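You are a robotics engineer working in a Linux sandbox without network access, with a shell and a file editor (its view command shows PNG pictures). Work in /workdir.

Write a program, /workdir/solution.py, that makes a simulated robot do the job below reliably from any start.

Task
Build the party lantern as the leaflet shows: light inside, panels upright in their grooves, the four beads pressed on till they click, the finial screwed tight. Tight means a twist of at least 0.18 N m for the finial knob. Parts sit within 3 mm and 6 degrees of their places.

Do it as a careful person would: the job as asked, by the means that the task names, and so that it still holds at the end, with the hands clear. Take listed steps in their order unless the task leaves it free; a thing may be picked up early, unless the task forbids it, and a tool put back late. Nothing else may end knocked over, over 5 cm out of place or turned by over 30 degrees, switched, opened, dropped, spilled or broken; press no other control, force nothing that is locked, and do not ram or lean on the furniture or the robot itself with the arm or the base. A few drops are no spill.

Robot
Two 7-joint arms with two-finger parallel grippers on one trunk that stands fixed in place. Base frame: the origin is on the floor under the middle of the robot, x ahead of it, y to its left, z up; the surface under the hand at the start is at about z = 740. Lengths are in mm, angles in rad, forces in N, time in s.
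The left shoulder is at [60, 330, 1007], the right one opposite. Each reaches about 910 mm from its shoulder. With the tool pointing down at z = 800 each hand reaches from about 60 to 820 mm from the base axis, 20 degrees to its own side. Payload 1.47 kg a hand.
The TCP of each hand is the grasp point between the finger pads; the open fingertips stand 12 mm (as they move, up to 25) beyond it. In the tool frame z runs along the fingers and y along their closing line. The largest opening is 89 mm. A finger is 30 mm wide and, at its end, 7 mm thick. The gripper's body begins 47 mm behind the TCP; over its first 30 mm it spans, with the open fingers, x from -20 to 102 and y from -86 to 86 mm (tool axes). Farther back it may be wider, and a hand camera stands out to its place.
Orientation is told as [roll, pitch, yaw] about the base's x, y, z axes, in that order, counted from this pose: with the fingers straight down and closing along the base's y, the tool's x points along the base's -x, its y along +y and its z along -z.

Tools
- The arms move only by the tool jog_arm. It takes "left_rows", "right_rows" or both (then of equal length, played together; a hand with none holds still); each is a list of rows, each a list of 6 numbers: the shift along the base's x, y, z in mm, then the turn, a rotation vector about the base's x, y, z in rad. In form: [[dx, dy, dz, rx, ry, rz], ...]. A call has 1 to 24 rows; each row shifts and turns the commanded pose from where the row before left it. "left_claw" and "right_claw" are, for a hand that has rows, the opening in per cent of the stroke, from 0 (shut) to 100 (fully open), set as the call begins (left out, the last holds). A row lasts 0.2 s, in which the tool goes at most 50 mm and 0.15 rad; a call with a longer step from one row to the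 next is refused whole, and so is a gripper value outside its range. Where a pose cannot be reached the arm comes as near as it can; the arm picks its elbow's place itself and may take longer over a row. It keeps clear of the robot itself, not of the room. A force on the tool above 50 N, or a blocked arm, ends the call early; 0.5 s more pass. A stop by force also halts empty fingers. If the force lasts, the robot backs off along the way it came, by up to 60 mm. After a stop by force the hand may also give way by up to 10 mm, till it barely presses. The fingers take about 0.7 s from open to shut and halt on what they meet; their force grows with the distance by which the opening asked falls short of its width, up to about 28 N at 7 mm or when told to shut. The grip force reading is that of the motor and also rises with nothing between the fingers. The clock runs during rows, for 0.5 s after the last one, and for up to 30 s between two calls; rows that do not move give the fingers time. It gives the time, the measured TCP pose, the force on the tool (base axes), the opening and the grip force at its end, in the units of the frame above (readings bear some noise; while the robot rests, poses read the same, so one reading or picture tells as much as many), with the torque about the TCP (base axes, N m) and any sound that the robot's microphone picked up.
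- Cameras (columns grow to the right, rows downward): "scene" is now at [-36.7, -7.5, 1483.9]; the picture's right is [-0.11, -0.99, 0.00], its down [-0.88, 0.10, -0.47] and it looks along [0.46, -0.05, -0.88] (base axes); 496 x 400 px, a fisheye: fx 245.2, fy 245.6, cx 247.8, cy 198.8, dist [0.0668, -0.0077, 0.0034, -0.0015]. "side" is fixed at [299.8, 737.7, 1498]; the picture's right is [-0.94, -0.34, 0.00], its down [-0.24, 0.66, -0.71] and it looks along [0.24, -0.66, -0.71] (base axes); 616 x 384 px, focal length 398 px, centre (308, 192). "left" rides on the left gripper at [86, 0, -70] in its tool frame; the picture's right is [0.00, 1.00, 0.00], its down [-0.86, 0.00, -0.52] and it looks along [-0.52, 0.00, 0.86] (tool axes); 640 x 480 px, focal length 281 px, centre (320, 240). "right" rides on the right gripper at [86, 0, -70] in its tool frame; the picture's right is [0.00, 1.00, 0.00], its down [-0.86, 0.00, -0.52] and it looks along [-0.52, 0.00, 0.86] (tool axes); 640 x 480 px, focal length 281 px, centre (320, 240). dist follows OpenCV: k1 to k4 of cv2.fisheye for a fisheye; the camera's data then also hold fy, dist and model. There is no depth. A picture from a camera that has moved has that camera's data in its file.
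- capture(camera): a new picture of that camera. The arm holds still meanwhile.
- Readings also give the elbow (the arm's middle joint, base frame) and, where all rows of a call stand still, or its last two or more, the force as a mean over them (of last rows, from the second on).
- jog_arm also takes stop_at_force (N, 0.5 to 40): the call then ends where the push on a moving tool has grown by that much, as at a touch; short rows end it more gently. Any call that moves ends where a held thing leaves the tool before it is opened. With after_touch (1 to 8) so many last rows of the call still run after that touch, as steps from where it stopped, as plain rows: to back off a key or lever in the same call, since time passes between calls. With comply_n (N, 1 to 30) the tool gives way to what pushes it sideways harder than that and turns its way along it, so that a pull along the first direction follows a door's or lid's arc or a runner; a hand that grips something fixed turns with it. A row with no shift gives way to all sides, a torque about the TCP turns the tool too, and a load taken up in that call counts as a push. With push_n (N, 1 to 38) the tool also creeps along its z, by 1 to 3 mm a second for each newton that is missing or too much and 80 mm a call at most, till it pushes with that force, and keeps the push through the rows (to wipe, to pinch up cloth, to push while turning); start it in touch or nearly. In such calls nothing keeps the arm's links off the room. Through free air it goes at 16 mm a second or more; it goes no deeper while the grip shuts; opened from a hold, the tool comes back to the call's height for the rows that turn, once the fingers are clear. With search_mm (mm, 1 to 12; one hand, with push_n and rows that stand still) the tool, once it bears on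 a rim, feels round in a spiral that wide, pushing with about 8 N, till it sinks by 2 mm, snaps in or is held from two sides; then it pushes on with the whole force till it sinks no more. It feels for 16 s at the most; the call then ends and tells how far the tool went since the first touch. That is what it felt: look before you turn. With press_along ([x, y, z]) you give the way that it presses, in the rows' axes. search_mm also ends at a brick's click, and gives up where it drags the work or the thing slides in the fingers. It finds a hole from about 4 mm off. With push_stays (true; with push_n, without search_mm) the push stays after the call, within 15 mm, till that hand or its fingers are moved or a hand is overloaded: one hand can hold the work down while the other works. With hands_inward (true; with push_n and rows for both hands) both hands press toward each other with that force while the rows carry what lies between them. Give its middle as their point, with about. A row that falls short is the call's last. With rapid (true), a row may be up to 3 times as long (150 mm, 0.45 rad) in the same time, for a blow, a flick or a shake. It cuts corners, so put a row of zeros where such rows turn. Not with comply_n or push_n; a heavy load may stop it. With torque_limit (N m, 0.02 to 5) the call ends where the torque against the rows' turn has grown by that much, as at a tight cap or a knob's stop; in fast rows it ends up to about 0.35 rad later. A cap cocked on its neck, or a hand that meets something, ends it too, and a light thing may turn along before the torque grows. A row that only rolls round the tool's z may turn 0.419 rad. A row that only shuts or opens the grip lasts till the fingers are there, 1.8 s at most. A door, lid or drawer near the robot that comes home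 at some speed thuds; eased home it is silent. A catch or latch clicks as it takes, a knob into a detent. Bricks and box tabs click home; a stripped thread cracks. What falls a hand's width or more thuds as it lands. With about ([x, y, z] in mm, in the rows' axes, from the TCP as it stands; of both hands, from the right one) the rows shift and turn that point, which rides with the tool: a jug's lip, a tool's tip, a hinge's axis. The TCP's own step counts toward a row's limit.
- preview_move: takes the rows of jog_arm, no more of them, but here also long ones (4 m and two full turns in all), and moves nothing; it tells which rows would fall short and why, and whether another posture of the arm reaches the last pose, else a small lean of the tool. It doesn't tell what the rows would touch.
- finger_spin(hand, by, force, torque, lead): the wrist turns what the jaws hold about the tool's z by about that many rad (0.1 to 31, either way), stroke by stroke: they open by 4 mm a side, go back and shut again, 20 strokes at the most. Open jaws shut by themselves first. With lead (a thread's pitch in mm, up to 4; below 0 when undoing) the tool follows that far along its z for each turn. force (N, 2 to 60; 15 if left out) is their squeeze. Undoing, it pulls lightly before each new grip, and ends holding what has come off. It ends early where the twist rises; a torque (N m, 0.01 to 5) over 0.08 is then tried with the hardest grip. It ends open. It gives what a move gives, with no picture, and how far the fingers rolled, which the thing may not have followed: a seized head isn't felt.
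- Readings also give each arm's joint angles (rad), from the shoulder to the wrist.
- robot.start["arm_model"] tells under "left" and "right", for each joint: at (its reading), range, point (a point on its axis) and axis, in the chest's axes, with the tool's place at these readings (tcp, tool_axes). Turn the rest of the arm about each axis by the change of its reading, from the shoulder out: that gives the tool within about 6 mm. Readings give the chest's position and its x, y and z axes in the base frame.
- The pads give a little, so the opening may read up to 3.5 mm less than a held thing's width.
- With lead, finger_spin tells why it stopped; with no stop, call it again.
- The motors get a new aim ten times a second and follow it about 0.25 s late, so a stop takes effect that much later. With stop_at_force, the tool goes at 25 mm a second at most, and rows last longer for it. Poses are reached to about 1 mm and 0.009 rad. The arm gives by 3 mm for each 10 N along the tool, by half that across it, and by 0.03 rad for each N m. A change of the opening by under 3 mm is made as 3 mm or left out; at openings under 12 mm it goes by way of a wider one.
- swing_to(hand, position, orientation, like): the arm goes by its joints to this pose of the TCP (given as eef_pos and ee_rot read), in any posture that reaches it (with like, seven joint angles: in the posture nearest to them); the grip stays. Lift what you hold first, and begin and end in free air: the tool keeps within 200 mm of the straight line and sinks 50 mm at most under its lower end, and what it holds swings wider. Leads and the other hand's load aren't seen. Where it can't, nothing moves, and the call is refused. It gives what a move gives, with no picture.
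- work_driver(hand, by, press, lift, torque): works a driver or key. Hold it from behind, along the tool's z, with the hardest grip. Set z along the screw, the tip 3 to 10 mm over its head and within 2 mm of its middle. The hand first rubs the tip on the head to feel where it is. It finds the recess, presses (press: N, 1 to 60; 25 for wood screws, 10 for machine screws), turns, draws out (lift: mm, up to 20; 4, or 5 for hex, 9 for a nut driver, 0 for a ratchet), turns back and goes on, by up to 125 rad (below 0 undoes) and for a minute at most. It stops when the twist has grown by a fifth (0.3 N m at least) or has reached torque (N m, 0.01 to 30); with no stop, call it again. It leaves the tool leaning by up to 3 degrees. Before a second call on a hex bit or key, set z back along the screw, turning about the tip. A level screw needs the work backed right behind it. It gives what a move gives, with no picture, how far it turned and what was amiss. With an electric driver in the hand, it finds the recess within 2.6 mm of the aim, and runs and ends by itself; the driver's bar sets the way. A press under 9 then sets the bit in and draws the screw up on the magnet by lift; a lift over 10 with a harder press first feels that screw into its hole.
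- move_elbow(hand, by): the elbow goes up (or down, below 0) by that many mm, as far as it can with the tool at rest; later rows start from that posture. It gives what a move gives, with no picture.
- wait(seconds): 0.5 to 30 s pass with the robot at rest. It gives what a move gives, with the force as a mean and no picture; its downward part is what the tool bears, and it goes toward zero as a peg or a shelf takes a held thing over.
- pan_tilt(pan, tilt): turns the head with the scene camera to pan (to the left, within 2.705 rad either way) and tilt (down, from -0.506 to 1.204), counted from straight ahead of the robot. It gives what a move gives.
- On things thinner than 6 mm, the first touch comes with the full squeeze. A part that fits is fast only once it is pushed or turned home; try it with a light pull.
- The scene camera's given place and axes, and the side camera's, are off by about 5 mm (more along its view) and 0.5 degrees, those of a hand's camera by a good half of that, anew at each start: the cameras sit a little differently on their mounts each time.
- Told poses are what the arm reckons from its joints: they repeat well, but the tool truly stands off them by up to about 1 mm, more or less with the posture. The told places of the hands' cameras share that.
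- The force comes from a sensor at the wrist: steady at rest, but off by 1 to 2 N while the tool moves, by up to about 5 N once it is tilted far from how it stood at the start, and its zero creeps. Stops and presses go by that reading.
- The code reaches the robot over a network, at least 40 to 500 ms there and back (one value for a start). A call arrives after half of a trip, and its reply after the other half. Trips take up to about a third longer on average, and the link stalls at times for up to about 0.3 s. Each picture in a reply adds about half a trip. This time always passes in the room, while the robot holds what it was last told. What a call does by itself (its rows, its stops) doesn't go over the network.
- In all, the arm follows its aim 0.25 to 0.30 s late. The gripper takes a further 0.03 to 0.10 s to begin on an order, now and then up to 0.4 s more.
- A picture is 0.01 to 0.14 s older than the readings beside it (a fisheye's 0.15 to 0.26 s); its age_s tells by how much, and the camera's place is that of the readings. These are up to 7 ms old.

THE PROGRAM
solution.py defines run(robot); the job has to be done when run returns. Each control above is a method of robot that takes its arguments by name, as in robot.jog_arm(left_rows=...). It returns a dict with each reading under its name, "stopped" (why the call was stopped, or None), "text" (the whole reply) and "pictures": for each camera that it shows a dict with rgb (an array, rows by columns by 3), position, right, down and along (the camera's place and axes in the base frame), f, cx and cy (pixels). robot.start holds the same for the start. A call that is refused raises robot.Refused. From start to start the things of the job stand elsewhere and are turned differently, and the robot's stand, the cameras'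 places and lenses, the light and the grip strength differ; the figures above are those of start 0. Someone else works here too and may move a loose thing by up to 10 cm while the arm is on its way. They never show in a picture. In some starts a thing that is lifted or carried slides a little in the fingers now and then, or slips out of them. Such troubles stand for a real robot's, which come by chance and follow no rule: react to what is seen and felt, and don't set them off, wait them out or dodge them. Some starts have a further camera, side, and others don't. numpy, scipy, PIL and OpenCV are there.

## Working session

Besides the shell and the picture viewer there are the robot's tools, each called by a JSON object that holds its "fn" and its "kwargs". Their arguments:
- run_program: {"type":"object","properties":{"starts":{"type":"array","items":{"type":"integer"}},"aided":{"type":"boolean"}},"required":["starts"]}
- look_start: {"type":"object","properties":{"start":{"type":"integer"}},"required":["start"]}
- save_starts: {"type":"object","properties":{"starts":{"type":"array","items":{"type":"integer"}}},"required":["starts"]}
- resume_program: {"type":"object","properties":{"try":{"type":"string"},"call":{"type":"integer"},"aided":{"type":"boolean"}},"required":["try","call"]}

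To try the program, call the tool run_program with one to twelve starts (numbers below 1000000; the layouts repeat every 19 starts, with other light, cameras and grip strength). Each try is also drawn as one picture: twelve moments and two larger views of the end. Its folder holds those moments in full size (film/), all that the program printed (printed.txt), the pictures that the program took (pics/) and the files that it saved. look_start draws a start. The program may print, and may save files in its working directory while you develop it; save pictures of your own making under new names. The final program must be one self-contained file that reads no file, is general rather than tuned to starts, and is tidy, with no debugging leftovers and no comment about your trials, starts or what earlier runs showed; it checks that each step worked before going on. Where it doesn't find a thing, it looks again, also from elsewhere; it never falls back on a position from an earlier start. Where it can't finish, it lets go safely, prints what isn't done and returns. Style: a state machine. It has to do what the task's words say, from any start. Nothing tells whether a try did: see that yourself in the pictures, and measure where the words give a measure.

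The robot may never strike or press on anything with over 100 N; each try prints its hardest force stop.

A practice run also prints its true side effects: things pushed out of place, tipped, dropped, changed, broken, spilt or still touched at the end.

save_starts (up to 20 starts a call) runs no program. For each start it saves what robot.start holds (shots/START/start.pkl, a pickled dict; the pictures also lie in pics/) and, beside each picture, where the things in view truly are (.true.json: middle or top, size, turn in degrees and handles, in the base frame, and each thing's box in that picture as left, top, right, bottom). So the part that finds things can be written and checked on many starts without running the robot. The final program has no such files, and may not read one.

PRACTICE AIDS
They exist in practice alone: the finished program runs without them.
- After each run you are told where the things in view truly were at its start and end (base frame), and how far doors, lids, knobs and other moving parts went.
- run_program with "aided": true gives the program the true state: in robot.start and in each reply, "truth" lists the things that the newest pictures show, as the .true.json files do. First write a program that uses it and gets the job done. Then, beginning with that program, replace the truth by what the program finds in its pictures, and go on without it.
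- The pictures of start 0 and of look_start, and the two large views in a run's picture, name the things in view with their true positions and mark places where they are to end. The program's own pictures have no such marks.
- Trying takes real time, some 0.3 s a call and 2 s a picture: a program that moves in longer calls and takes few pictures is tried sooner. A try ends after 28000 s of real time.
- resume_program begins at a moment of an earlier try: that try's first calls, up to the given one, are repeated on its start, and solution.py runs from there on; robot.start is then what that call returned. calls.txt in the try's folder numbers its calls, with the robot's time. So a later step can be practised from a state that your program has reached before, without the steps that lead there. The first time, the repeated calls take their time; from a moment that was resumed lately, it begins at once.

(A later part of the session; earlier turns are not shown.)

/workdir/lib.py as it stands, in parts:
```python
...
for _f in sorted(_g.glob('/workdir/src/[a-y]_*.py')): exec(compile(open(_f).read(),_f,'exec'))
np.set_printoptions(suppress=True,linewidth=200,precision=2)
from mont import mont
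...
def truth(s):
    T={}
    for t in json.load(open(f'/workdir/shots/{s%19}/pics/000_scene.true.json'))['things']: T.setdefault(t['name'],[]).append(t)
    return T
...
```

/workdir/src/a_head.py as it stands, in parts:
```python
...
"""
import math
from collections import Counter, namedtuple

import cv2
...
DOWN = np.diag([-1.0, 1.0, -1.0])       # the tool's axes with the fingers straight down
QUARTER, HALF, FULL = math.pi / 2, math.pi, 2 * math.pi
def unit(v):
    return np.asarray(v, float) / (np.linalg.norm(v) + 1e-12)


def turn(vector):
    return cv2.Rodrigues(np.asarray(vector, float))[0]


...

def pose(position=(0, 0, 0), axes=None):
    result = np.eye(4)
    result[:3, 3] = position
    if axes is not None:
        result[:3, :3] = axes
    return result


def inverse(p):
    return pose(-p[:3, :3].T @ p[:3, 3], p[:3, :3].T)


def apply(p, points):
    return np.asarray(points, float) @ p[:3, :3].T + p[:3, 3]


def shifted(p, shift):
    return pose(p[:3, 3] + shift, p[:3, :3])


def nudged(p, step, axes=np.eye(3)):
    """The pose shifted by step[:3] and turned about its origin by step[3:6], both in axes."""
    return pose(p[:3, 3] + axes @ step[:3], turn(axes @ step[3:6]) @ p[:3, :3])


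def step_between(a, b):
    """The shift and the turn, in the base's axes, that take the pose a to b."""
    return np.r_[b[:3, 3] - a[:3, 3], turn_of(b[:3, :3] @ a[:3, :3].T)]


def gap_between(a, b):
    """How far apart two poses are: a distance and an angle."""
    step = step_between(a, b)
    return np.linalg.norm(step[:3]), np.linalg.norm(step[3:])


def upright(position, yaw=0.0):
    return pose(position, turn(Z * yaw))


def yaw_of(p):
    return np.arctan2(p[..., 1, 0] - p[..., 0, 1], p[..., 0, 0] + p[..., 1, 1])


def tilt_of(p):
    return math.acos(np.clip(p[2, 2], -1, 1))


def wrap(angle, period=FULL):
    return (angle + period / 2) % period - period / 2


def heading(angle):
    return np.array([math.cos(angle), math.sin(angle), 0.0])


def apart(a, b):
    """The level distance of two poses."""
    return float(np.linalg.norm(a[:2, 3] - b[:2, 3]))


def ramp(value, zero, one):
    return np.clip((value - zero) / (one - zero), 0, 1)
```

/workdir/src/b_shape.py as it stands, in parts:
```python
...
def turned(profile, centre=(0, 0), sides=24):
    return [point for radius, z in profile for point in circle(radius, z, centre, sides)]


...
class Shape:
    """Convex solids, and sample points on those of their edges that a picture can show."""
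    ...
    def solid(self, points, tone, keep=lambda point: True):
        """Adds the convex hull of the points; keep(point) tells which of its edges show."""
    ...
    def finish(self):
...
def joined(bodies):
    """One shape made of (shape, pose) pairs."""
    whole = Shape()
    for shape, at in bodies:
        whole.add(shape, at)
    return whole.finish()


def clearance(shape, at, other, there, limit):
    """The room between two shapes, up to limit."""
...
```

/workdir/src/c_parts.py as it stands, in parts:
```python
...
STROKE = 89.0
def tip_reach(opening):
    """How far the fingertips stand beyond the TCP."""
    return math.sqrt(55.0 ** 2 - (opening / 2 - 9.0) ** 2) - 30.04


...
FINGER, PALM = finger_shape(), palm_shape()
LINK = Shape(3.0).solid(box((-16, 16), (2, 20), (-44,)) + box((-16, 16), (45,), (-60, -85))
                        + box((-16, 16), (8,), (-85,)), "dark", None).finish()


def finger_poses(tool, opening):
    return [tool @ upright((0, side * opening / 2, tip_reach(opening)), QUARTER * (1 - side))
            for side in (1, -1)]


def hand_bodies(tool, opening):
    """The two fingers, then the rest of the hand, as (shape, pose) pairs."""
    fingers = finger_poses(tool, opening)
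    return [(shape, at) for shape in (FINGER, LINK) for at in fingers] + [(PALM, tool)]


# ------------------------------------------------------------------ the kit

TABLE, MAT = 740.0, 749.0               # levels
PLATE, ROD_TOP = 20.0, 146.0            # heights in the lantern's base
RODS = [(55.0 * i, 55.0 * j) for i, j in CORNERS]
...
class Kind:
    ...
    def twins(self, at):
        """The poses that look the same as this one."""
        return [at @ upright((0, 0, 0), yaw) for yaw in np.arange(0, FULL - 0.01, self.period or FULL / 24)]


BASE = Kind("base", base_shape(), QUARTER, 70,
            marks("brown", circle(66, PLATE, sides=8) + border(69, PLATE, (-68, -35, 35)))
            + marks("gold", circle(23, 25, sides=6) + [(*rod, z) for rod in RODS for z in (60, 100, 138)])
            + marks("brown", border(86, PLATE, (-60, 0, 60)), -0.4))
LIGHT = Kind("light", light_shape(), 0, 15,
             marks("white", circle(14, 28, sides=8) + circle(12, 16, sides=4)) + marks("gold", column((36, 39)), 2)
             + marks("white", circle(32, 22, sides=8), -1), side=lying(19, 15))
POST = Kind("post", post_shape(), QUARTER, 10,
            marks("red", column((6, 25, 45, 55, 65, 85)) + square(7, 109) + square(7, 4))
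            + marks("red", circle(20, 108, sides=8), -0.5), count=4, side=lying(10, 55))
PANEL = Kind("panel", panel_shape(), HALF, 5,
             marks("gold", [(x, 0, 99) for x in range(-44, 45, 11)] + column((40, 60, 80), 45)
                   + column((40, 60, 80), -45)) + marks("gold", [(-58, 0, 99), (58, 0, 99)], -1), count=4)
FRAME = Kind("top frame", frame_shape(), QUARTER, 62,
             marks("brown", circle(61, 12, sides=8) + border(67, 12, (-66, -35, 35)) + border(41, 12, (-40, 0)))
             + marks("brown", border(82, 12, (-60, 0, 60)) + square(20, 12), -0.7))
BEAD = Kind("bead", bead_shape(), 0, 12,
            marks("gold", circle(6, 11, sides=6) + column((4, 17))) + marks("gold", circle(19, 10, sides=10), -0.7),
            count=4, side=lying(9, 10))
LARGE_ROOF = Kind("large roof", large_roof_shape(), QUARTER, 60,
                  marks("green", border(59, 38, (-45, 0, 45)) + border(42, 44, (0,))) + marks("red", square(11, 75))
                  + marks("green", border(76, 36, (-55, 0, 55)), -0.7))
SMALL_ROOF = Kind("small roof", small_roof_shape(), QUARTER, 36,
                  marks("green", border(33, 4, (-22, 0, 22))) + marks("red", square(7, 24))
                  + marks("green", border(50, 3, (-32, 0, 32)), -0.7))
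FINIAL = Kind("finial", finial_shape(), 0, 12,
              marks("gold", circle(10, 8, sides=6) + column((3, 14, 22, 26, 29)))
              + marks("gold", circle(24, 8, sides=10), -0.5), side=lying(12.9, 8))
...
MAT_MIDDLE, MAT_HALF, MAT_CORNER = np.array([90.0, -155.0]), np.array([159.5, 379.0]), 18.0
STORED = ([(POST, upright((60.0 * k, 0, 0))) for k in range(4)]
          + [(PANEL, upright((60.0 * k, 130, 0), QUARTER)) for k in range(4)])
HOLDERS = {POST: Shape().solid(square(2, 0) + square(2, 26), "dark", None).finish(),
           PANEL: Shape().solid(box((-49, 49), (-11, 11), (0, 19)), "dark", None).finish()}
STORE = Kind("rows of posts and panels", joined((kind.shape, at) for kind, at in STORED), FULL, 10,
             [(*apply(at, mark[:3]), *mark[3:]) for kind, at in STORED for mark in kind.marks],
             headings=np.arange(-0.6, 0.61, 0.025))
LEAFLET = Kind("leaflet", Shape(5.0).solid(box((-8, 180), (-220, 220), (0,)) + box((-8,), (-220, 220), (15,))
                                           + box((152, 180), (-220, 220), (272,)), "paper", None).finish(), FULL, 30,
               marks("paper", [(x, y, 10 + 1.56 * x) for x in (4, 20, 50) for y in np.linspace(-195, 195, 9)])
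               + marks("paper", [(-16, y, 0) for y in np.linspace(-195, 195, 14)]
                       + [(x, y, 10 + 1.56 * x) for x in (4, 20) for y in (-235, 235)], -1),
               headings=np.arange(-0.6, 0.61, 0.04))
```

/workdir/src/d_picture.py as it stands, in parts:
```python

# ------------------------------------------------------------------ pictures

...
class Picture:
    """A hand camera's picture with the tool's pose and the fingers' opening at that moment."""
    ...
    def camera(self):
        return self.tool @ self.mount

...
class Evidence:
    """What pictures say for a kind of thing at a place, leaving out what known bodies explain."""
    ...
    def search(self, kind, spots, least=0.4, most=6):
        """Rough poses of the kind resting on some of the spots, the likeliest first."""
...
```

View /workdir/v/m.png

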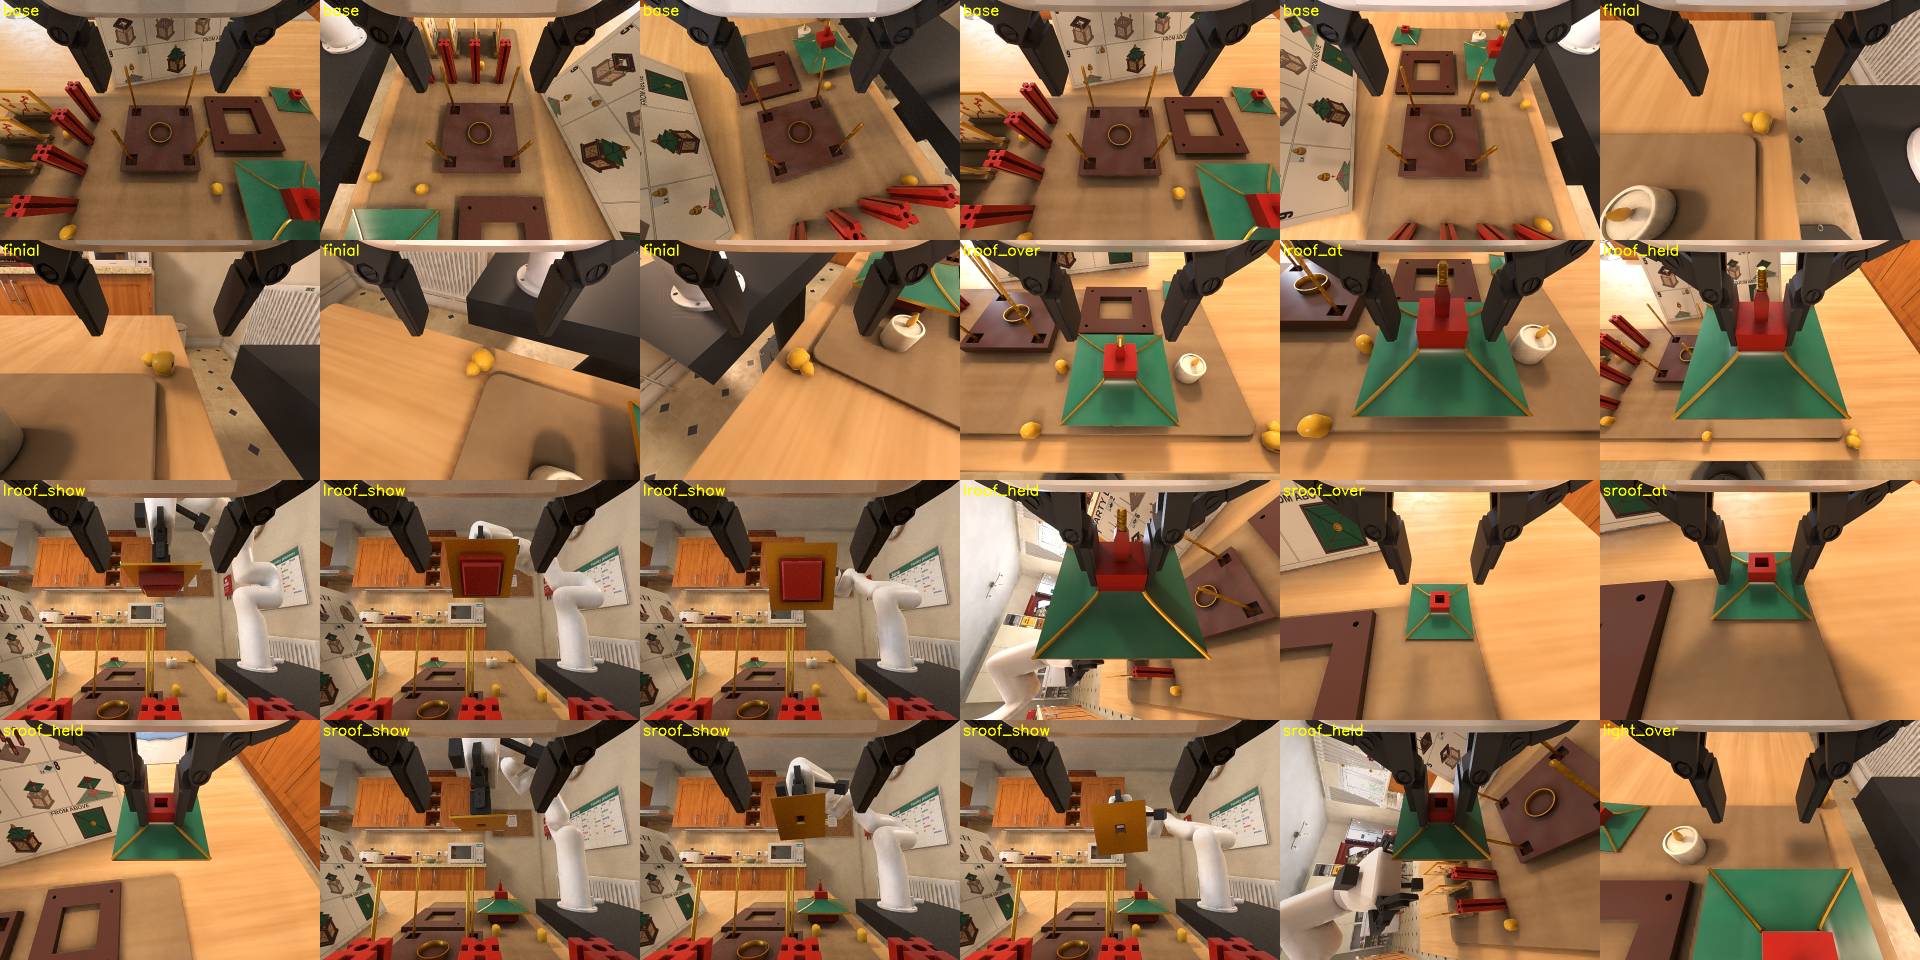

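```bash
cd /workdir && python3 - <<'E'
import re
p='src/a_head.py'; s=open(p).read()
s=s.replace("""import math
from collections import Counter, namedtuple
""","""import functools
import heapq
import math
from collections import Counter, namedtuple
""")
s=s.replace('''def upright(position, yaw=0.0):''','''def raised(p, height):
    return shifted(p, Z * height)


def upright(position, yaw=0.0):''')
s=s.replace('''def wrap(angle''','''def rotation_onto(a, b):
    """The least turn that takes the direction a to b."""
    return unit(np.cross(a, b)) * math.acos(np.clip(unit(a) @ unit(b), -1, 1))


def wrap(angle''')
open(p,'w').write(s)
p='src/c_parts.py'; s=open(p).read()
s=s.replace('''def finger_poses(tool''','''FOREARM = Shape(8.0).solid(turned([(55, -45), (55, 350)], sides=8), "white", None).finish()


def finger_poses(tool''').replace('''None).finish()


FOREARM''','''None).finish()
FOREARM''')
s=s.replace('''# ------------------------------------------------------------------ the kit
''','''@functools.lru_cache(maxsize=None)
def hand_shapes(opening):
    """The fingers as one shape and the rest of the hand as another, in the tool's frame."""
    bodies = hand_bodies(np.eye(4), opening)
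    return joined(bodies[:2]), joined(bodies[2:])


# ------------------------------------------------------------------ the kit
''')
s=s.replace('''        return [at @ upright((0, 0, 0), yaw) for yaw in np.arange(0, FULL - 0.01, self.period or FULL / 24)]
''','''        if not self.period and tilt_of(at) > 0.1:
            at = self.nearest(at, pose(axes=turn(rotation_onto(Z, at[:3, 2]))
                                       @ turn(Z * math.atan2(at[1, 2], at[0, 2]))))
        return [at @ upright((0, 0, 0), yaw) for yaw in np.arange(0, FULL - 0.01, self.period or FULL / 24)]

    def nearest(self, at, like):
        """Of the poses that look the same as at, the one that is turned most like the other."""
        yaw = yaw_of(inverse(at) @ like)
        return at @ upright((0, 0, 0), yaw - wrap(yaw, self.period) if self.period else yaw)
''')
s+='''

# The steps of the leaflet, each with the part's place in the base's frame.
Step = namedtuple("Step", "kind place")
FRAME_FOOT, ROOF_FOOT = 122.0, 126.5
STEPS = ([Step(LIGHT, upright(Z * PLATE))]
         + [Step(POST, upright((*rod, FRAME_FOOT - 110))) for rod in RODS]
         + [Step(PANEL, upright(55 * heading(k * QUARTER) + Z * PLATE, (k + 1) * QUARTER)) for k in range(4)]
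         + [Step(FRAME, upright(Z * FRAME_FOOT))]
         + [Step(BEAD, upright((*rod, FRAME_FOOT + 12))) for rod in RODS]
         + [Step(LARGE_ROOF, upright(Z * ROOF_FOOT)), Step(SMALL_ROOF, upright(Z * (ROOF_FOOT + 76))),
            Step(FINIAL, upright(Z * (ROOF_FOOT + 102)))])

# How a part is taken: the fingers close along its y to this width, on the point touch,
# which lies bite behind their tips and may be moved along x by one of slides.
Grip = namedtuple("Grip", "width touch bite slides")
GRIPS = {LIGHT: Grip(38, (0, 0, 20), 11, (0,)),
         POST: Grip(20, (0, 0, 94), 16, (0,)),
         PANEL: Grip(4, (0, 0, 86), 18, (0, -20, 20)),
         FRAME: Grip(36.7, (0, -53.65, 7), 6, (0,)),
         BEAD: Grip(18, (0, 0, 9.5), 7, (0,)),
         LARGE_ROOF: Grip(36, (0, 0, 68), 9, (0,)),
         SMALL_ROOF: Grip(22, (0, 0, 21), 6.5, (0,)),
         FINIAL: Grip(25.8, (0, 0, 10), 7.5, (0,))}
'''
open(p,'w').write(s)
E
cat > src/e_arm.py <<'E'


# ------------------------------------------------------------------ the arms

class Trouble(Exception):
    """Something did not go as planned."""


def camera_of(shot):
    left, _, right = np.linalg.svd(np.c_[shot["right"], shot["down"], shot["along"]])
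    return pose(shot["position"], left @ right)


def lean_of(tool):
    """The turn that takes straight down to the tool's z."""
    return rotation_onto(-Z, tool[:3, 2])


class Arm:
    """One arm with its gripper and camera.  tool is the measured pose and aim the commanded one."""

    WRIST, OFFSET, UPPER, LOWER = 247.0, 76.0, 298.0, 351.0     # lengths of its links
    SPAN = 644.0
    PACE, SPIN = 45.0, 0.14                                     # the longest row
    GRAIN = np.array([0.75] * 3 + [0.007] * 3)                  # how nearly a pose is reached

    def __init__(self, robot, side):
        self.robot, self.side, self.sign = robot, side, 1 if side == "left" else -1
        self.shoulder = np.array([60.0, 330.0 * self.sign, 1007.0])
        self.read(robot.start)
        self.aim = self.tool
        self.told_mount = self.mount = inverse(self.tool) @ camera_of(robot.start["pictures"][side])

    def read(self, reply):
        axes = Rotation.from_euler("xyz", reply[f"{self.side}_ee_rot"]).as_matrix() @ DOWN
        self.tool = pose(reply[f"{self.side}_eef_pos"], axes)
        self.opening = float(reply[f"{self.side}_opening"])
        self.force = np.array(reply[f"{self.side}_wrist_force"], float)
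        last_joint = self.sign * reply[f"{self.side}_joint angles"][6]
        self.twist = last_joint + wrap(self.twist_of(self.tool) - last_joint)
        self.stopped, self.text = reply.get("stopped"), reply.get("text", "")

    def picture(self, shot):
        return Picture(shot, camera_of(shot) @ inverse(self.told_mount), self.mount, self.opening)

    def look(self):
        picture = self.picture(self.robot.capture(camera=self.side)["pictures"][self.side])
        self.tool = picture.tool
        return picture

    # ---- what the arm can reach

    def pivot(self, tool):
        """Where the forearm ends, counted from the shoulder."""
        axis = tool[:3, 2]
        wrist = tool[:3, 3] - self.WRIST * axis - self.shoulder
        return wrist - self.OFFSET * unit(wrist - (wrist @ axis) * axis)

    def span(self, tool):
        return float(np.linalg.norm(self.pivot(tool)))

    def forearm(self, tool):
        """The forearm's pose, with the elbow up."""
        pivot = self.pivot(tool)
        span = np.linalg.norm(pivot)
        bend = math.acos(np.clip((span ** 2 + self.LOWER ** 2 - self.UPPER ** 2) / (2 * span * self.LOWER), -1, 1))
        along = turn(unit(np.cross(-pivot, Z)) * bend) @ -pivot
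        return pose(self.shoulder + pivot, turn(rotation_onto(Z, along)))

    def bearing(self, tool):
        x, y, _ = tool[:3, 3] - self.WRIST * tool[:3, 2] - self.shoulder
        return math.atan2(y, x)

    def twist_of(self, tool):
        """The roll of the wrist, 0 with the camera away from the shoulder; it ends short of a half turn."""
        return wrap(yaw_of(tool[:3, :3] @ DOWN) - self.bearing(tool) - HALF)

    def posed(self, position, twist, lean=np.zeros(3)):
        yaw = twist + HALF + self.bearing(pose(position, turn(lean) @ DOWN))
        return pose(position, turn(lean) @ turn(Z * yaw) @ DOWN)

    def within_reach(self, tool):
        """The pose, drawn in toward the shoulder as far as need be."""
        for _ in range(100):
            if self.span(tool) <= self.SPAN:
                break
            tool = shifted(tool, -4 * heading(self.bearing(tool)))
        return tool

    def strain(self, tool):
        """How awkward a pose is; infinite if it is out of reach."""
        span, twist = self.span(tool), self.twist_of(tool)
        if span > self.SPAN:
            return math.inf
        return float(2 * ramp(span, 590, self.SPAN) ** 2 + 3 * ramp(span, 220, 100) + 4 * ramp(abs(twist), 2.0, 3.0)
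                     + 0.15 * abs(twist - self.twist) + 3 * np.linalg.norm(lean_of(tool)))

    def sweep(self, start, goal, twist, count=None):
        """Poses from start, where the wrist has this twist, to goal, without rolling through its stop."""
        first = np.r_[start[:3, 3], twist + wrap(self.twist_of(start) - twist), lean_of(start)]
        change = np.r_[goal[:3, 3], self.twist_of(goal), lean_of(goal)] - first
        if count is None:
            roll = change[3] + wrap(self.bearing(goal) - self.bearing(start))
            angle = np.linalg.norm(np.r_[roll, change[4:]])
            count = math.ceil(max(np.linalg.norm(change[:3]) / self.PACE, angle / self.SPIN, 0.9) * 1.1)
        return [self.posed(v[:3], v[3], v[4:]) for v in first + np.arange(1, count + 1)[:, None] / count * change]

    def can_follow(self, way):
        rows = [step_between(a, b).tolist() for a, b in zip([self.aim, *way], way)]
        return "fall short" not in self.robot.preview_move(**{f"{self.side}_rows": rows})["text"]

    # ---- moving

    def jog(self, rows, opening=None, **options):
        if opening is not None:
            options[f"{self.side}_claw"] = min(100.0, 100.0 * opening / STROKE)
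        self.read(self.robot.jog_arm(**{f"{self.side}_rows": [list(map(float, row)) for row in rows]}, **options))
        for row in rows:
            self.aim = nudged(self.aim, row)
        off = step_between(self.aim, self.tool)
        self.aim = nudged(self.aim, off * (np.abs(off) > self.GRAIN))

    def follow(self, way, opening=None, **options):
        """Takes the tool through the poses; a repeated pose is a pause.  Gives whether it was stopped."""
        rows = []
        for a, b in zip([self.aim, *way], way):
            step = step_between(a, b)
            count = math.ceil(max(np.linalg.norm(step[:3]) / 49, np.linalg.norm(step[3:]) / 0.148, 0.9))
            rows += [step / count] * count
        for first in range(0, len(rows), 24):
            self.jog(rows[first:first + 24], opening, **options)
            if self.stopped:
                return True
        return False

    def move(self, way, opening=None):
        """Follows a way through free air and makes sure of its last pose."""
        for part in (way, way[-1:]):
            if self.follow(part, opening):
                raise Trouble(f"the {self.side} arm was stopped: {self.stopped}")
            distance, angle = gap_between(self.tool, way[-1])
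            if distance < 2.5 and angle < 0.02:
                return
        if distance > 6 or angle > 0.06:
            raise Trouble(f"the {self.side} arm fell short of its pose")

    def lower(self, depth, force, careful=()):
        """Goes straight down till it touches, slowly at the end and around the careful depths."""
        depths, done = [], 0.0
        while done < depth:
            ahead = min(d - done for d in (*careful, depth) if d + 4 > done)
            done = min(depth, done + np.clip(ahead - 6, 2, 40))
            depths.append(done)
        return self.follow([raised(self.aim, -d) for d in depths], stop_at_force=force)

    def press(self, force, seconds, **options):
        """Pushes straight down with this force."""
        self.jog(np.zeros((round(seconds / 0.2), 6)), push_n=force, press_along=[0, 0, -1], **options)

    def set_fingers(self, opening):
        self.jog(np.zeros((1, 6)), opening)

    def spin(self, angle, **options):
        self.read(self.robot.finger_spin(hand=self.side, by=angle, **options))
        self.aim = self.tool
E
cat > src/f_scene.py <<'E'


# ------------------------------------------------------------------ the scene

class Thing:
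    """A loose part; it is sure once its height and tilt are known well enough to take it."""

    def __init__(self, kind, at, sure):
        self.kind, self.pose, self.sure = kind, at, sure

    @property
    def middle(self):
        return apply(self.pose, self.kind.shape.middle)


def grid(centre, radius, step=4.0):
    """Level points around a centre, at the mat's height."""
    offsets = np.mgrid[-radius:radius + 1:step, -radius:radius + 1:step].reshape(2, -1).T
    offsets = offsets[np.hypot(*offsets.T) <= radius]
    return np.c_[offsets + centre[:2], np.full(len(offsets), MAT)]


class Scene:
    """Where the lantern, the loose parts and the things around them are."""

    SEEN, FOUND = 0.42, 0.5         # the support that confirms a known thing, and a new one

    def __init__(self):
        self.base = self.mat = None
        self.built, self.lantern = [], BASE.shape
        self.fixtures, self.loose = [], []

    def bodies(self, without=None):
        return ([(self.lantern, self.base), *self.fixtures]
                + [(thing.kind.shape, thing.pose) for thing in self.loose if thing is not without])

    def missing(self, kind):
        return kind.count - sum(item.kind is kind for item in self.built + self.loose)

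    def add_to_lantern(self, step):
        self.built.append(step)
        self.lantern = joined([(BASE.shape, np.eye(4))] + [(kind.shape, place) for kind, place in self.built])

    # ---- the ground

    def beyond_mat(self, points):
        """How far the points lie outside the mat's outline; below 0 inside."""
        if self.mat is None:
            return np.full(len(points), -np.inf)
        over = np.abs(apply(inverse(self.mat), points)[:, :2] - MAT_MIDDLE) - MAT_HALF + MAT_CORNER
        return np.linalg.norm(np.maximum(over, 0), axis=1) + np.minimum(over.max(1), 0) - MAT_CORNER

    def ground(self, points, margin=0.0):
        return np.where(self.beyond_mat(points) < margin, MAT, TABLE)

    def headroom(self, shape, at, margin=0.0):
        points = apply(at, shape.wire)
        return float((points[:, 2] - self.ground(points, margin)).min())

    def spots(self, centre, radius):
        """Points on the mat and the table around a centre."""
        spots = grid(centre, radius)
        spots[:, 2] = self.ground(spots)
        return spots[self.beyond_mat(spots) < 220]

    def at_rest(self, kind, at):
        """The nearest pose in which the part stands or lies level on the ground."""
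        middle, ups = apply(at, kind.shape.middle), []
        for rest, _ in kind.rests:
            for twin in kind.twins(at) if kind.period else [kind.twins(at)[0]]:
                ups.append((rotation_onto(twin[:3, :3] @ rest[2, :3], Z), twin))
        lean, twin = min(ups, key=lambda item: np.linalg.norm(item[0]))
        at = pose(middle, turn(lean) @ twin[:3, :3]) @ pose(-kind.shape.middle)
        return raised(at, self.ground(middle[None])[0] - apply(at, kind.shape.corners)[:, 2].min())

    def stands_on_mat(self, kind, at):
        return (tilt_of(at) < 0.01 and abs(at[2, 3] - MAT) < 1.5
                and self.beyond_mat(apply(at, kind.shape.corners)).max() < 0)

    # ---- finding and following things

    def fit_resting(self, kind, guess, pictures, others):
        """Fits a loose part, level on the ground unless the pictures speak against that."""
        free = Fit(kind.shape, guess, pictures, [5, 5, 4, 0.2, 0.2, 0.2], others)
        level = max((Fit(kind.shape, self.at_rest(kind, at), pictures, [4, 4, 0.3, 0.002, 0.002, 0.2], others)
                     for at in (guess, free.pose)), key=lambda fit: fit.support)
        return level if level.support > free.support - 0.06 else free

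    def candidates(self, kinds, pictures, spots, without=None):
        """Fits of the kinds near the spots, the best first."""
        others = self.bodies(without)
        evidence, found = Evidence(pictures, others), []
        for kind in kinds:
            for guess in evidence.search(kind, spots, 0.35, kind.count + 3):
                fit = self.fit_resting(kind, guess, pictures, others)
                score = evidence.score(kind, fit.pose)[0]
                note("candidate", kind.name, guess, fit.pose, fit.support, fit.count, score)  #dev
                if fit.support > self.FOUND and score > 0.35 and fit.count > 20:
                    found.append((fit.support + 0.3 * score, kind, fit))
        return [item[1:] for item in sorted(found, key=lambda item: -item[0])]

    def find(self, groups, pictures, spots):
        """Adds missing parts that the pictures show; the kinds of one group may be taken for each other."""
        for group in groups:
            if any(self.missing(kind) for kind in group):
                for kind, fit in self.candidates(group, pictures, spots):
                    overlap = min(clearance(kind.shape, fit.pose, *body, 1.0) for body in self.bodies())
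                    if self.missing(kind) and overlap > -3:
                        self.loose.append(Thing(kind, fit.pose, self.stands_on_mat(kind, fit.pose)))
                        note("found", kind.name, fit.pose, fit.support)  #dev

    def find_base(self, pictures):
        guesses = Evidence(pictures, []).search(BASE, grid(np.array([500.0, 0.0]), 400))
        self.base = guesses[0] if guesses else None
        return bool(guesses)

    def find_store(self, pictures):
        """Finds the rows of posts and panels, which also tell where the mat lies."""
        others = self.bodies()
        spots = grid(self.base[:3, 3], 420, 6.0)
        fits = [Fit(STORE.shape, guess, pictures, [6, 6, 0.5, 0.002, 0.002, 0.04], others)
                for guess in Evidence(pictures, others).search(STORE, spots, most=3)]
        note("store", *[item for fit in fits for item in (fit.pose, fit.support)])  #dev
        best = max(fits, key=lambda fit: fit.support, default=None)
        if best is None or best.support < self.FOUND:
            return False
        self.mat = upright((*best.pose[:2, 3], MAT), yaw_of(best.pose))
        self.fixtures += [(HOLDERS[kind], self.mat @ place) for kind, place in STORED]
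        self.loose += [Thing(kind, self.mat @ place, True) for kind, place in STORED]
        return True

    def find_leaflet(self, pictures):
        spots = grid(self.base[:3, 3], 480, 8.0) + Z * (TABLE - MAT)
        for at in Evidence(pictures, self.bodies()).search(LEAFLET, spots, 0.55, 1):
            self.fixtures.append((LEAFLET.shape, at))
            note("leaflet", at)  #dev

    def track(self, thing, picture):
        """Follows a loose part into a new picture; gives whether it is still about there."""
        fit = Fit(thing.kind.shape, thing.pose, [picture], [3, 3, 0.3, 0.004, 0.004, 0.1], self.bodies(thing))
        note("track", thing.kind.name, fit.pose, fit.support, fit.count, "moved", apart(fit.pose, thing.pose))  #dev
        if fit.support > self.SEEN:
            thing.pose = fit.pose
        return fit.support > self.SEEN

    def track_lantern(self, pictures, held=()):
        guess = upright((*self.base[:2, 3], MAT), yaw_of(self.base))
        fit = Fit(self.lantern, guess, pictures, [2, 2, 0.6, 0.002, 0.002, 0.02], [*self.bodies()[1:], *held],
                  reaches=(6, 4, 3, 2))
        note("lantern", fit.pose, fit.support, fit.count)  #dev
        if fit.support > self.SEEN:
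            self.base = fit.pose
        return fit.support > self.SEEN


class Obstacles:
    """Bodies to keep clear of."""

    def __init__(self, bodies):
        self.bodies = bodies
        corners = [apply(at, shape.corners) for shape, at in bodies]
        self.lows, self.highs = np.array([c.min(0) for c in corners]), np.array([c.max(0) for c in corners])

    def room(self, bodies, limit):
        """How near the bodies come to any obstacle, up to limit."""
        least = limit
        for shape, at in bodies:
            corners = apply(at, shape.corners)
            near = ((self.lows < corners.max(0) + limit) & (self.highs > corners.min(0) - limit)).all(1)
            for index in np.flatnonzero(near):
                least = min(least, clearance(shape, at, *self.bodies[index], limit))
        return least
E
cat > src/g_plan.py <<'E'


# ------------------------------------------------------------------ planning

GAP = 14.0          # how much wider than a part the fingers open
HOVER = 8.0         # a part is lined up this far above the lantern's top

Hold = namedtuple("Hold", "cost lean tool")         # tool is the tool's pose in the part's frame
End = namedtuple("End", "cost part lift")           # a part's pose, left or reached by a straight lift
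Plan = namedtuple("Plan", "arm thing hold pick put seats")


@functools.lru_cache(maxsize=None)
def holds_of(kind):
    """The ways to hold a kind of part, with the tool along its axis or leaning from it."""
    grip, holds = GRIPS[kind], []
    fingers, rest = hand_shapes(round(grip.width + 3))
    for lean in np.radians([0, 10, 20, 30, 45, 55, 65, 75, 90] if len(kind.rests) > 1 else [0, 10, 20, 30]):
        pads = [(edge, bite) for edge in (0, 4, 8) for bite in (grip.bite, 5)] if lean else [(0, grip.bite)]
        for side in (1, -1) if lean else (1,):
            axes = turn(Y * side * lean) @ DOWN
            for slide in grip.slides:
                for edge, bite in pads:
                    tool = pose(grip.touch + X * slide + axes @ (side * edge, 0, bite - tip_reach(grip.width)), axes)
                    if (clearance(fingers, tool, kind.shape, np.eye(4), 2) > 0.7
                            and clearance(rest, tool, kind.shape, np.eye(4), 5) > 3):
                        holds.append(Hold(0.05 * edge + 0.1 * (grip.bite - bite) + 0.02 * abs(slide), lean, tool))
    return holds


class Planner:
    """Chooses an arm and a hold for a part, and ways through the air."""

    def __init__(self, scene, arms):
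        self.scene, self.arms = scene, arms

    def obstacles(self, without=None):
        return Obstacles(self.scene.bodies(without))

    def crowding(self, arm, tool, width, obstacles):
        """How cramped the hand is on its way straight down to this pose; infinite if it has no room."""
        fingers, rest = hand_shapes(round(width + GAP))
        if (self.scene.headroom(hand_shapes(round(width))[0], tool, 1.5) < 0.6
                or self.scene.headroom(fingers, tool, 1.5) < 0.6 or self.scene.headroom(rest, tool, 3) < 6):
            return math.inf
        way = [raised(tool, height) for height in (0, 15, 35, 70)]
        near = obstacles.room([(fingers, at) for at in way], 7)
        if near < 0.6:
            return math.inf
        far = obstacles.room([(rest, at) for at in way] + [(FOREARM, arm.forearm(tool))], 15)
        return math.inf if far < 4 else float(3 * ramp(near, 7, 0) + 3 * ramp(far, 15, 3))

    @staticmethod
    def ranked(arm, hold, ends):
        """The ends that the arm reaches with this hold, the easiest first, as (cost, end)."""
        costs = [(end.cost + arm.strain(end.part @ hold.tool), end) for end in ends
                 if arm.span(raised(end.part, end.lift) @ hold.tool) <= arm.SPAN]
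        return sorted((item for item in costs if item[0] < math.inf), key=lambda item: item[0])

    def easiest(self, arm, hold, ranked, width, obstacles, banned):
        best = (math.inf, None)
        for cost, end in ranked:
            tool = end.part @ hold.tool
            if cost >= best[0]:
                break
            if not any(other is arm and np.less(gap_between(tool, at), (40, 0.2)).all() for other, at in banned):
                best = min(best, (cost + self.crowding(arm, tool, width, obstacles), end), key=lambda item: item[0])
        return best

    def transfer(self, thing, holds, puts, seats):
        """The easiest plan that takes the thing to one of puts(hold), or None."""
        kind, obstacles, queue, banned = thing.kind, self.obstacles(thing), [], []
        top, width = apply(thing.pose, kind.shape.corners)[:, 2].max(), GRIPS[kind].width
        fingers = hand_shapes(round(width + GAP))[0]
        for hold in holds:
            picks = [End(0.0, twin, max(45.0, top + 20 - apply(twin @ hold.tool, fingers.corners)[:, 2].min()))
                     for twin in kind.twins(thing.pose)
                     if abs(twin[2, 1]) < 0.6 and (twin @ hold.tool)[2, 2] < -0.4]
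            for arm in self.arms:
                ends = [self.ranked(arm, hold, picks)]
                ends.append(self.ranked(arm, hold, puts(hold)) if ends[0] else [])
                if all(ends):
                    queue.append((hold.cost + ends[0][0][0] + ends[1][0][0], len(queue), arm, hold, ends, None))
        heapq.heapify(queue)
        while queue and len(banned) < 20:
            cost, order, arm, hold, ends, plan = heapq.heappop(queue)
            if plan is None:
                pick = self.easiest(arm, hold, ends[0], width, obstacles, banned)
                put = self.easiest(arm, hold, ends[1], width, obstacles, banned) if pick[1] else pick
                if put[1]:
                    plan = Plan(arm, thing, hold, pick[1], put[1], seats)
                    heapq.heappush(queue, (hold.cost + pick[0] + put[0], order, arm, hold, ends, plan))
                continue
            beyond = self.beyond_reach(plan)
            note("plan", kind.name, arm.side, cost, "lean", math.degrees(hold.lean), hold.cost, plan.pick.part @ hold.tool, plan.put.part @ hold.tool, "ok" if beyond is None else "no")  #dev
            if beyond is None:
                return plan
            banned.append((arm, beyond))
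            queue = [item[:5] + (None,) for item in queue] + [(cost, order, arm, hold, ends, None)]
            heapq.heapify(queue)
        return None

    @staticmethod
    def beyond_reach(plan):
        """Asks the robot; gives the first of the plan's two tool poses that it can't reach."""
        arm, way = plan.arm, []
        at, twist = arm.aim, arm.twist
        for end in (plan.pick, plan.put):
            tool = end.part @ plan.hold.tool
            hover = raised(tool, end.lift)
            level = max(at[2, 3], hover[2, 3])
            sweep = arm.sweep(raised(at, level - at[2, 3]), raised(hover, level - hover[2, 3]), twist, 6)
            way += [*map(arm.within_reach, sweep), hover, tool, hover]
            if not arm.can_follow(way):
                return tool
            at, twist = hover, arm.twist_of(hover)
        return None

    def free_spots(self, thing, most=5):
        """Roomy places on the mat, well apart from each other."""
        scene, obstacles = self.scene, self.obstacles(thing)
        spots = grid(apply(scene.mat, (*MAT_MIDDLE, 0)), 400, 25.0)
        room = -scene.beyond_mat(spots) + 10
        for low, high in zip(obstacles.lows, obstacles.highs):
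            outside = np.maximum(low - spots, spots - high)[:, :2].clip(0)
            room = np.minimum(room, np.linalg.norm(outside, axis=1))
        worth = np.minimum(room, 90) - 0.03 * np.linalg.norm(spots - thing.middle, axis=1)
        chosen = []
        for index in np.argsort(-worth):
            if (len(chosen) < most and room[index] > thing.kind.shape.high[0] + 20
                    and all(np.linalg.norm(spots[index] - spot) > 70 for spot in chosen)):
                chosen.append(spots[index])
        return chosen

    def set_downs(self, kind, hold, spots, poses):
        """Ends that leave the part on one of the spots, turned as one of the (cost, pose) pairs."""
        fingers, ends = hand_shapes(round(GRIPS[kind].width))[0], []
        for cost, at in poses:
            foot = apply(at, kind.shape.corners)[:, 2].min()
            drop = max(0.0, foot + 1.5 - apply(at @ hold.tool, fingers.corners)[:, 2].min())
            if drop < 5 and (at @ hold.tool)[2, 2] < -0.4:
                ends += [End(cost + 0.3 * drop, upright(spot + Z * (drop - foot), yaw) @ at, 40.0)
                         for spot in spots for yaw in np.arange(0, FULL, FULL / 12)]
        return ends

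    def to_lantern(self, thing, place):
        kind, scene = thing.kind, self.scene
        lift = scene.lantern.high[2] + HOVER - place[2, 3]
        ends = [End(0.0, twin, lift) for twin in kind.twins(scene.base @ place)]
        most = {FINIAL: 0.0, POST: 0.8}.get(kind, 0.55)
        return self.transfer(thing, [hold for hold in holds_of(kind) if hold.lean <= most], lambda hold: ends, True)

    def to_its_foot(self, thing):
        """Stands the part on a free spot; a squat one rights itself from a slant."""
        kind, spots = thing.kind, self.free_spots(thing)
        slants = (0.0,) if kind.period else (0.0, 0.17, -0.17, 0.32, -0.32)
        poses = [(5 * abs(slant), pose(axes=turn(Y * slant))) for slant in slants]
        return self.transfer(thing, holds_of(kind), lambda hold: self.set_downs(kind, hold, spots, poses), False)

    def to_a_better_place(self, thing):
        """Lays the part on a free spot as it lies now, but turned another way."""
        kind, spots = thing.kind, self.free_spots(thing)
        poses = [(0.0, pose(axes=turn(Y * side * QUARTER))) for side in (1, -1)]
        return self.transfer(thing, holds_of(kind), lambda hold: self.set_downs(kind, hold, spots, poses), False)

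    def route(self, arm, goal, opening, load=()):
        """A way up, across and down to the goal; load is what the hand holds, in the tool's frame."""
        other = next(other for other in self.arms if other is not arm)
        obstacles = Obstacles(self.scene.bodies() + [(PALM, other.tool), (FOREARM, other.forearm(other.tool))])
        carried = [*load, *((shape, np.eye(4)) for shape in hand_shapes(round(opening)))]

        def room(tool):
            bodies = [(shape, tool @ at) for shape, at in carried]
            return min(obstacles.room(bodies + [(FOREARM, arm.forearm(tool))], 20),
                       min(apply(at, shape.corners)[:, 2].min() for shape, at in bodies) - MAT - 15)

        start = arm.aim
        wanted = 18 if apart(start, goal) > 20 or gap_between(start, goal)[1] > 0.3 else 4
        for level in np.arange(max(start[2, 3], goal[2, 3]), 1250, 20):
            first, last = (raised(at, level - at[2, 3]) for at in (start, goal))
            across = [arm.within_reach(at) for at in [first, *arm.sweep(first, last, arm.twist)]]
            if all(room(at) >= wanted for at in across[::-1]):
                rises, sinks = level - start[2, 3] > 3, level - goal[2, 3] > 3
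                return across[:1] * (2 * rises) + across[1:] + across[-1:] * sinks + [goal]
        raise Trouble(f"the {arm.side} arm has no free way")

    def view(self, arm, point, height, twist):
        """A pose from which the arm's camera sees the point well, at least this high above it."""
        tool = arm.posed(point + Z * height, twist)
        obstacles, hand = self.obstacles(), hand_shapes(round(STROKE))
        for extra in range(0, 300, 15):
            at = arm.within_reach(shifted(tool, Z * extra + tool[:3, 0] * (0.45 * (height + extra) - 55)))
            if obstacles.room([(shape, at) for shape in hand], 25) >= 25:
                break
        return at
E
cat > t_plan.py <<'E'
from lib import *
import sys
class Fake:
    class Refused(Exception): pass
    def __init__(s,k): s.start=pickle.load(open(f'shots/{k}/start.pkl','rb'))
    def preview_move(s,**k): return {'text':'ok'}
def tp(t,kind):
    R=turn(Z*math.radians(t['yaw']))
    if t['tilt']>45: R=R@turn(Y*QUARTER)
    return pose(t['centre'],R)@pose(-kind.shape.middle)
for s in map(int,sys.argv[1:]):
    T=truth(s); r=Fake(s); arms=[Arm(r,'left'),Arm(r,'right')]; sc=Scene(); pl=Planner(sc,arms)
    b=T['lantern base'][0]; sc.base=upright((*b['centre'][:2],MAT),math.radians(b['yaw']))
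    p=min(T['lantern post'],key=lambda t:t['centre'][0]); sc.mat=upright((*p['centre'][:2],MAT),math.radians(p['yaw']+90))
    sc.fixtures+=[(HOLDERS[k],sc.mat@a) for k,a in STORED]; sc.loose+=[Thing(k,sc.mat@a,True) for k,a in STORED]
    sc.fixtures.append((LEAFLET.shape,raised(sc.mat@upright((310,-150,0)),-9)))
    for n,k in (('battery light',LIGHT),('top frame',FRAME),('large roof',LARGE_ROOF),('small roof',SMALL_ROOF),('corner bead',BEAD)):
        for t in T[n]: sc.loose.append(Thing(k,sc.at_rest(k,tp(t,k)),True))
    rng=np.random.default_rng(s)
    sc.loose.append(Thing(BEAD,sc.mat@upright((-30,-100,0)),True))
    sc.loose.append(Thing(FINIAL,sc.at_rest(FINIAL,sc.mat@upright((rng.uniform(-60,100),-560,0),rng.uniform(0,7))@FINIAL.rests[1][0]),True))
    out=[]
    for st in STEPS:
        for _ in range(3):
            t0=time.time(); th=min([t for t in sc.loose if t.kind is st.kind],key=lambda t:t.pose[0,3])
            plan=pl.to_lantern(th,st.place) or pl.to_its_foot(th) or pl.to_a_better_place(th)
            if not plan: out.append(f'{st.kind.name}:NONE'); break
            a=plan.arm; H=plan.hold.tool; t1=time.time()
            o=[x for x in arms if x is not a][0]; o.tool=o.aim=o.posed(np.array([300,500*o.sign,1080]),o.sign*1.0); o.twist=o.sign*1.
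            def go(g,load=()):
                w=pl.route(a,g,30,load); a.aim=a.tool=g; a.twist=a.twist_of(g); return len(w)
            n1=go(raised(plan.pick.part,plan.pick.lift)@H); sc.loose.remove(th)
            n2=go(raised(plan.put.part,plan.put.lift)@H,[(st.kind.shape,inverse(H))])
            L=lambda e:round(math.degrees(np.linalg.norm(lean_of(e.part@H))))
            out.append('%s %s%s %d/%d%s'%(st.kind.name[:2],a.side[0],'' if not plan.hold.lean else '(%d,%d)'%(L(plan.pick),L(plan.put)),n1,n2,' t%.0f+%.0f'%(t1-t0,time.time()-t1) if time.time()-t0>1.5 else ''))
            if plan.seats: break
            th.pose=sc.at_rest(th.kind,plan.put.part); sc.loose.append(th); out[-1]+='*'
        sc.add_to_lantern(st)
    print(s,'|'.join(out),flush=True)
E
sed -i 's/^np.set_printoptions/note=lambda *a:None\nnp.set_printoptions/' lib.py
time python3 t_plan.py 0 10 5
```

```text
Traceback (most recent call last):
  File "/workdir/t_plan.py", line 32, in <module>
    n1=go(raised(plan.pick.part,plan.pick.lift)@H); sc.loose.remove(th)
  File "/workdir/t_plan.py", line 31, in go
    w=pl.route(a,g,30,load); a.aim=a.tool=g; a.twist=a.twist_of(g); return len(w)
  File "/workdir/src/g_plan.py", line 184, in route
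    return across[:1] * (2 * rises) + across[1:] + across[-1:] * sinks + [goal]
                                                   ~~~~~~~~~~~~^~~~~~~
TypeError: can't multiply sequence by non-int of type 'numpy.bool'

real	0m2.076s
user	0m1.945s
sys	0m0.109s
```

```bash
cd /workdir && sed -i 's/rises, sinks = level - start\[2, 3\] > 3, level - goal\[2, 3\] > 3/rises, sinks = (int(level - at[2, 3] > 3) for at in (start, goal))/' src/g_plan.py && time python3 t_plan.py 0 10 5
```

```text
0 li r 15/15|po l 15/11|po l 8/8|po l 5/7|po l 6/10|pa l 15/17|pa l 15/12|pa l 10/17|pa l 15/29|to l 8/9|bead:NONE|bead:NONE|bead:NONE|bead:NONE|la l 11/10|sm r(10,10) 14/17|fi r(0,0) 13/13 t3+0*|fi r(25,47) 5/14 t2+0*|fi l 20/12
10 li r 13/14|po r(10,10) 17/11|po l(10,10) 15/8|po l 5/7|po l 6/10|pa l(10,10) 15/17|pa l(20,20) 15/12|pa l 10/17|pa l 15/29|to r 15/17|bead:NONE|bead:NONE|bead:NONE|bead:NONE|la r 10/10|sm r(10,10) 14/14|fi r(35,37) 17/16*|fi r 9/5 t3+0*|fi r 4/3 t2+0*
5 li l(10,10) 20/14 t3+0|po r 17/11|po r 8/8|po r 5/7|po r 6/10|pa r 15/17|pa r 15/12|pa l 10/17|pa l 15/29|to r 11/17|be r(10,10) 12/15|be r 13/11|be r 11/9 t2+0|be r 8/11|la l 21/10|sm r 13/15|fi r(15,65) 13/16*|fi r 14/9
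real	0m36.359s
user	0m36.499s
sys	0m0.048s
```

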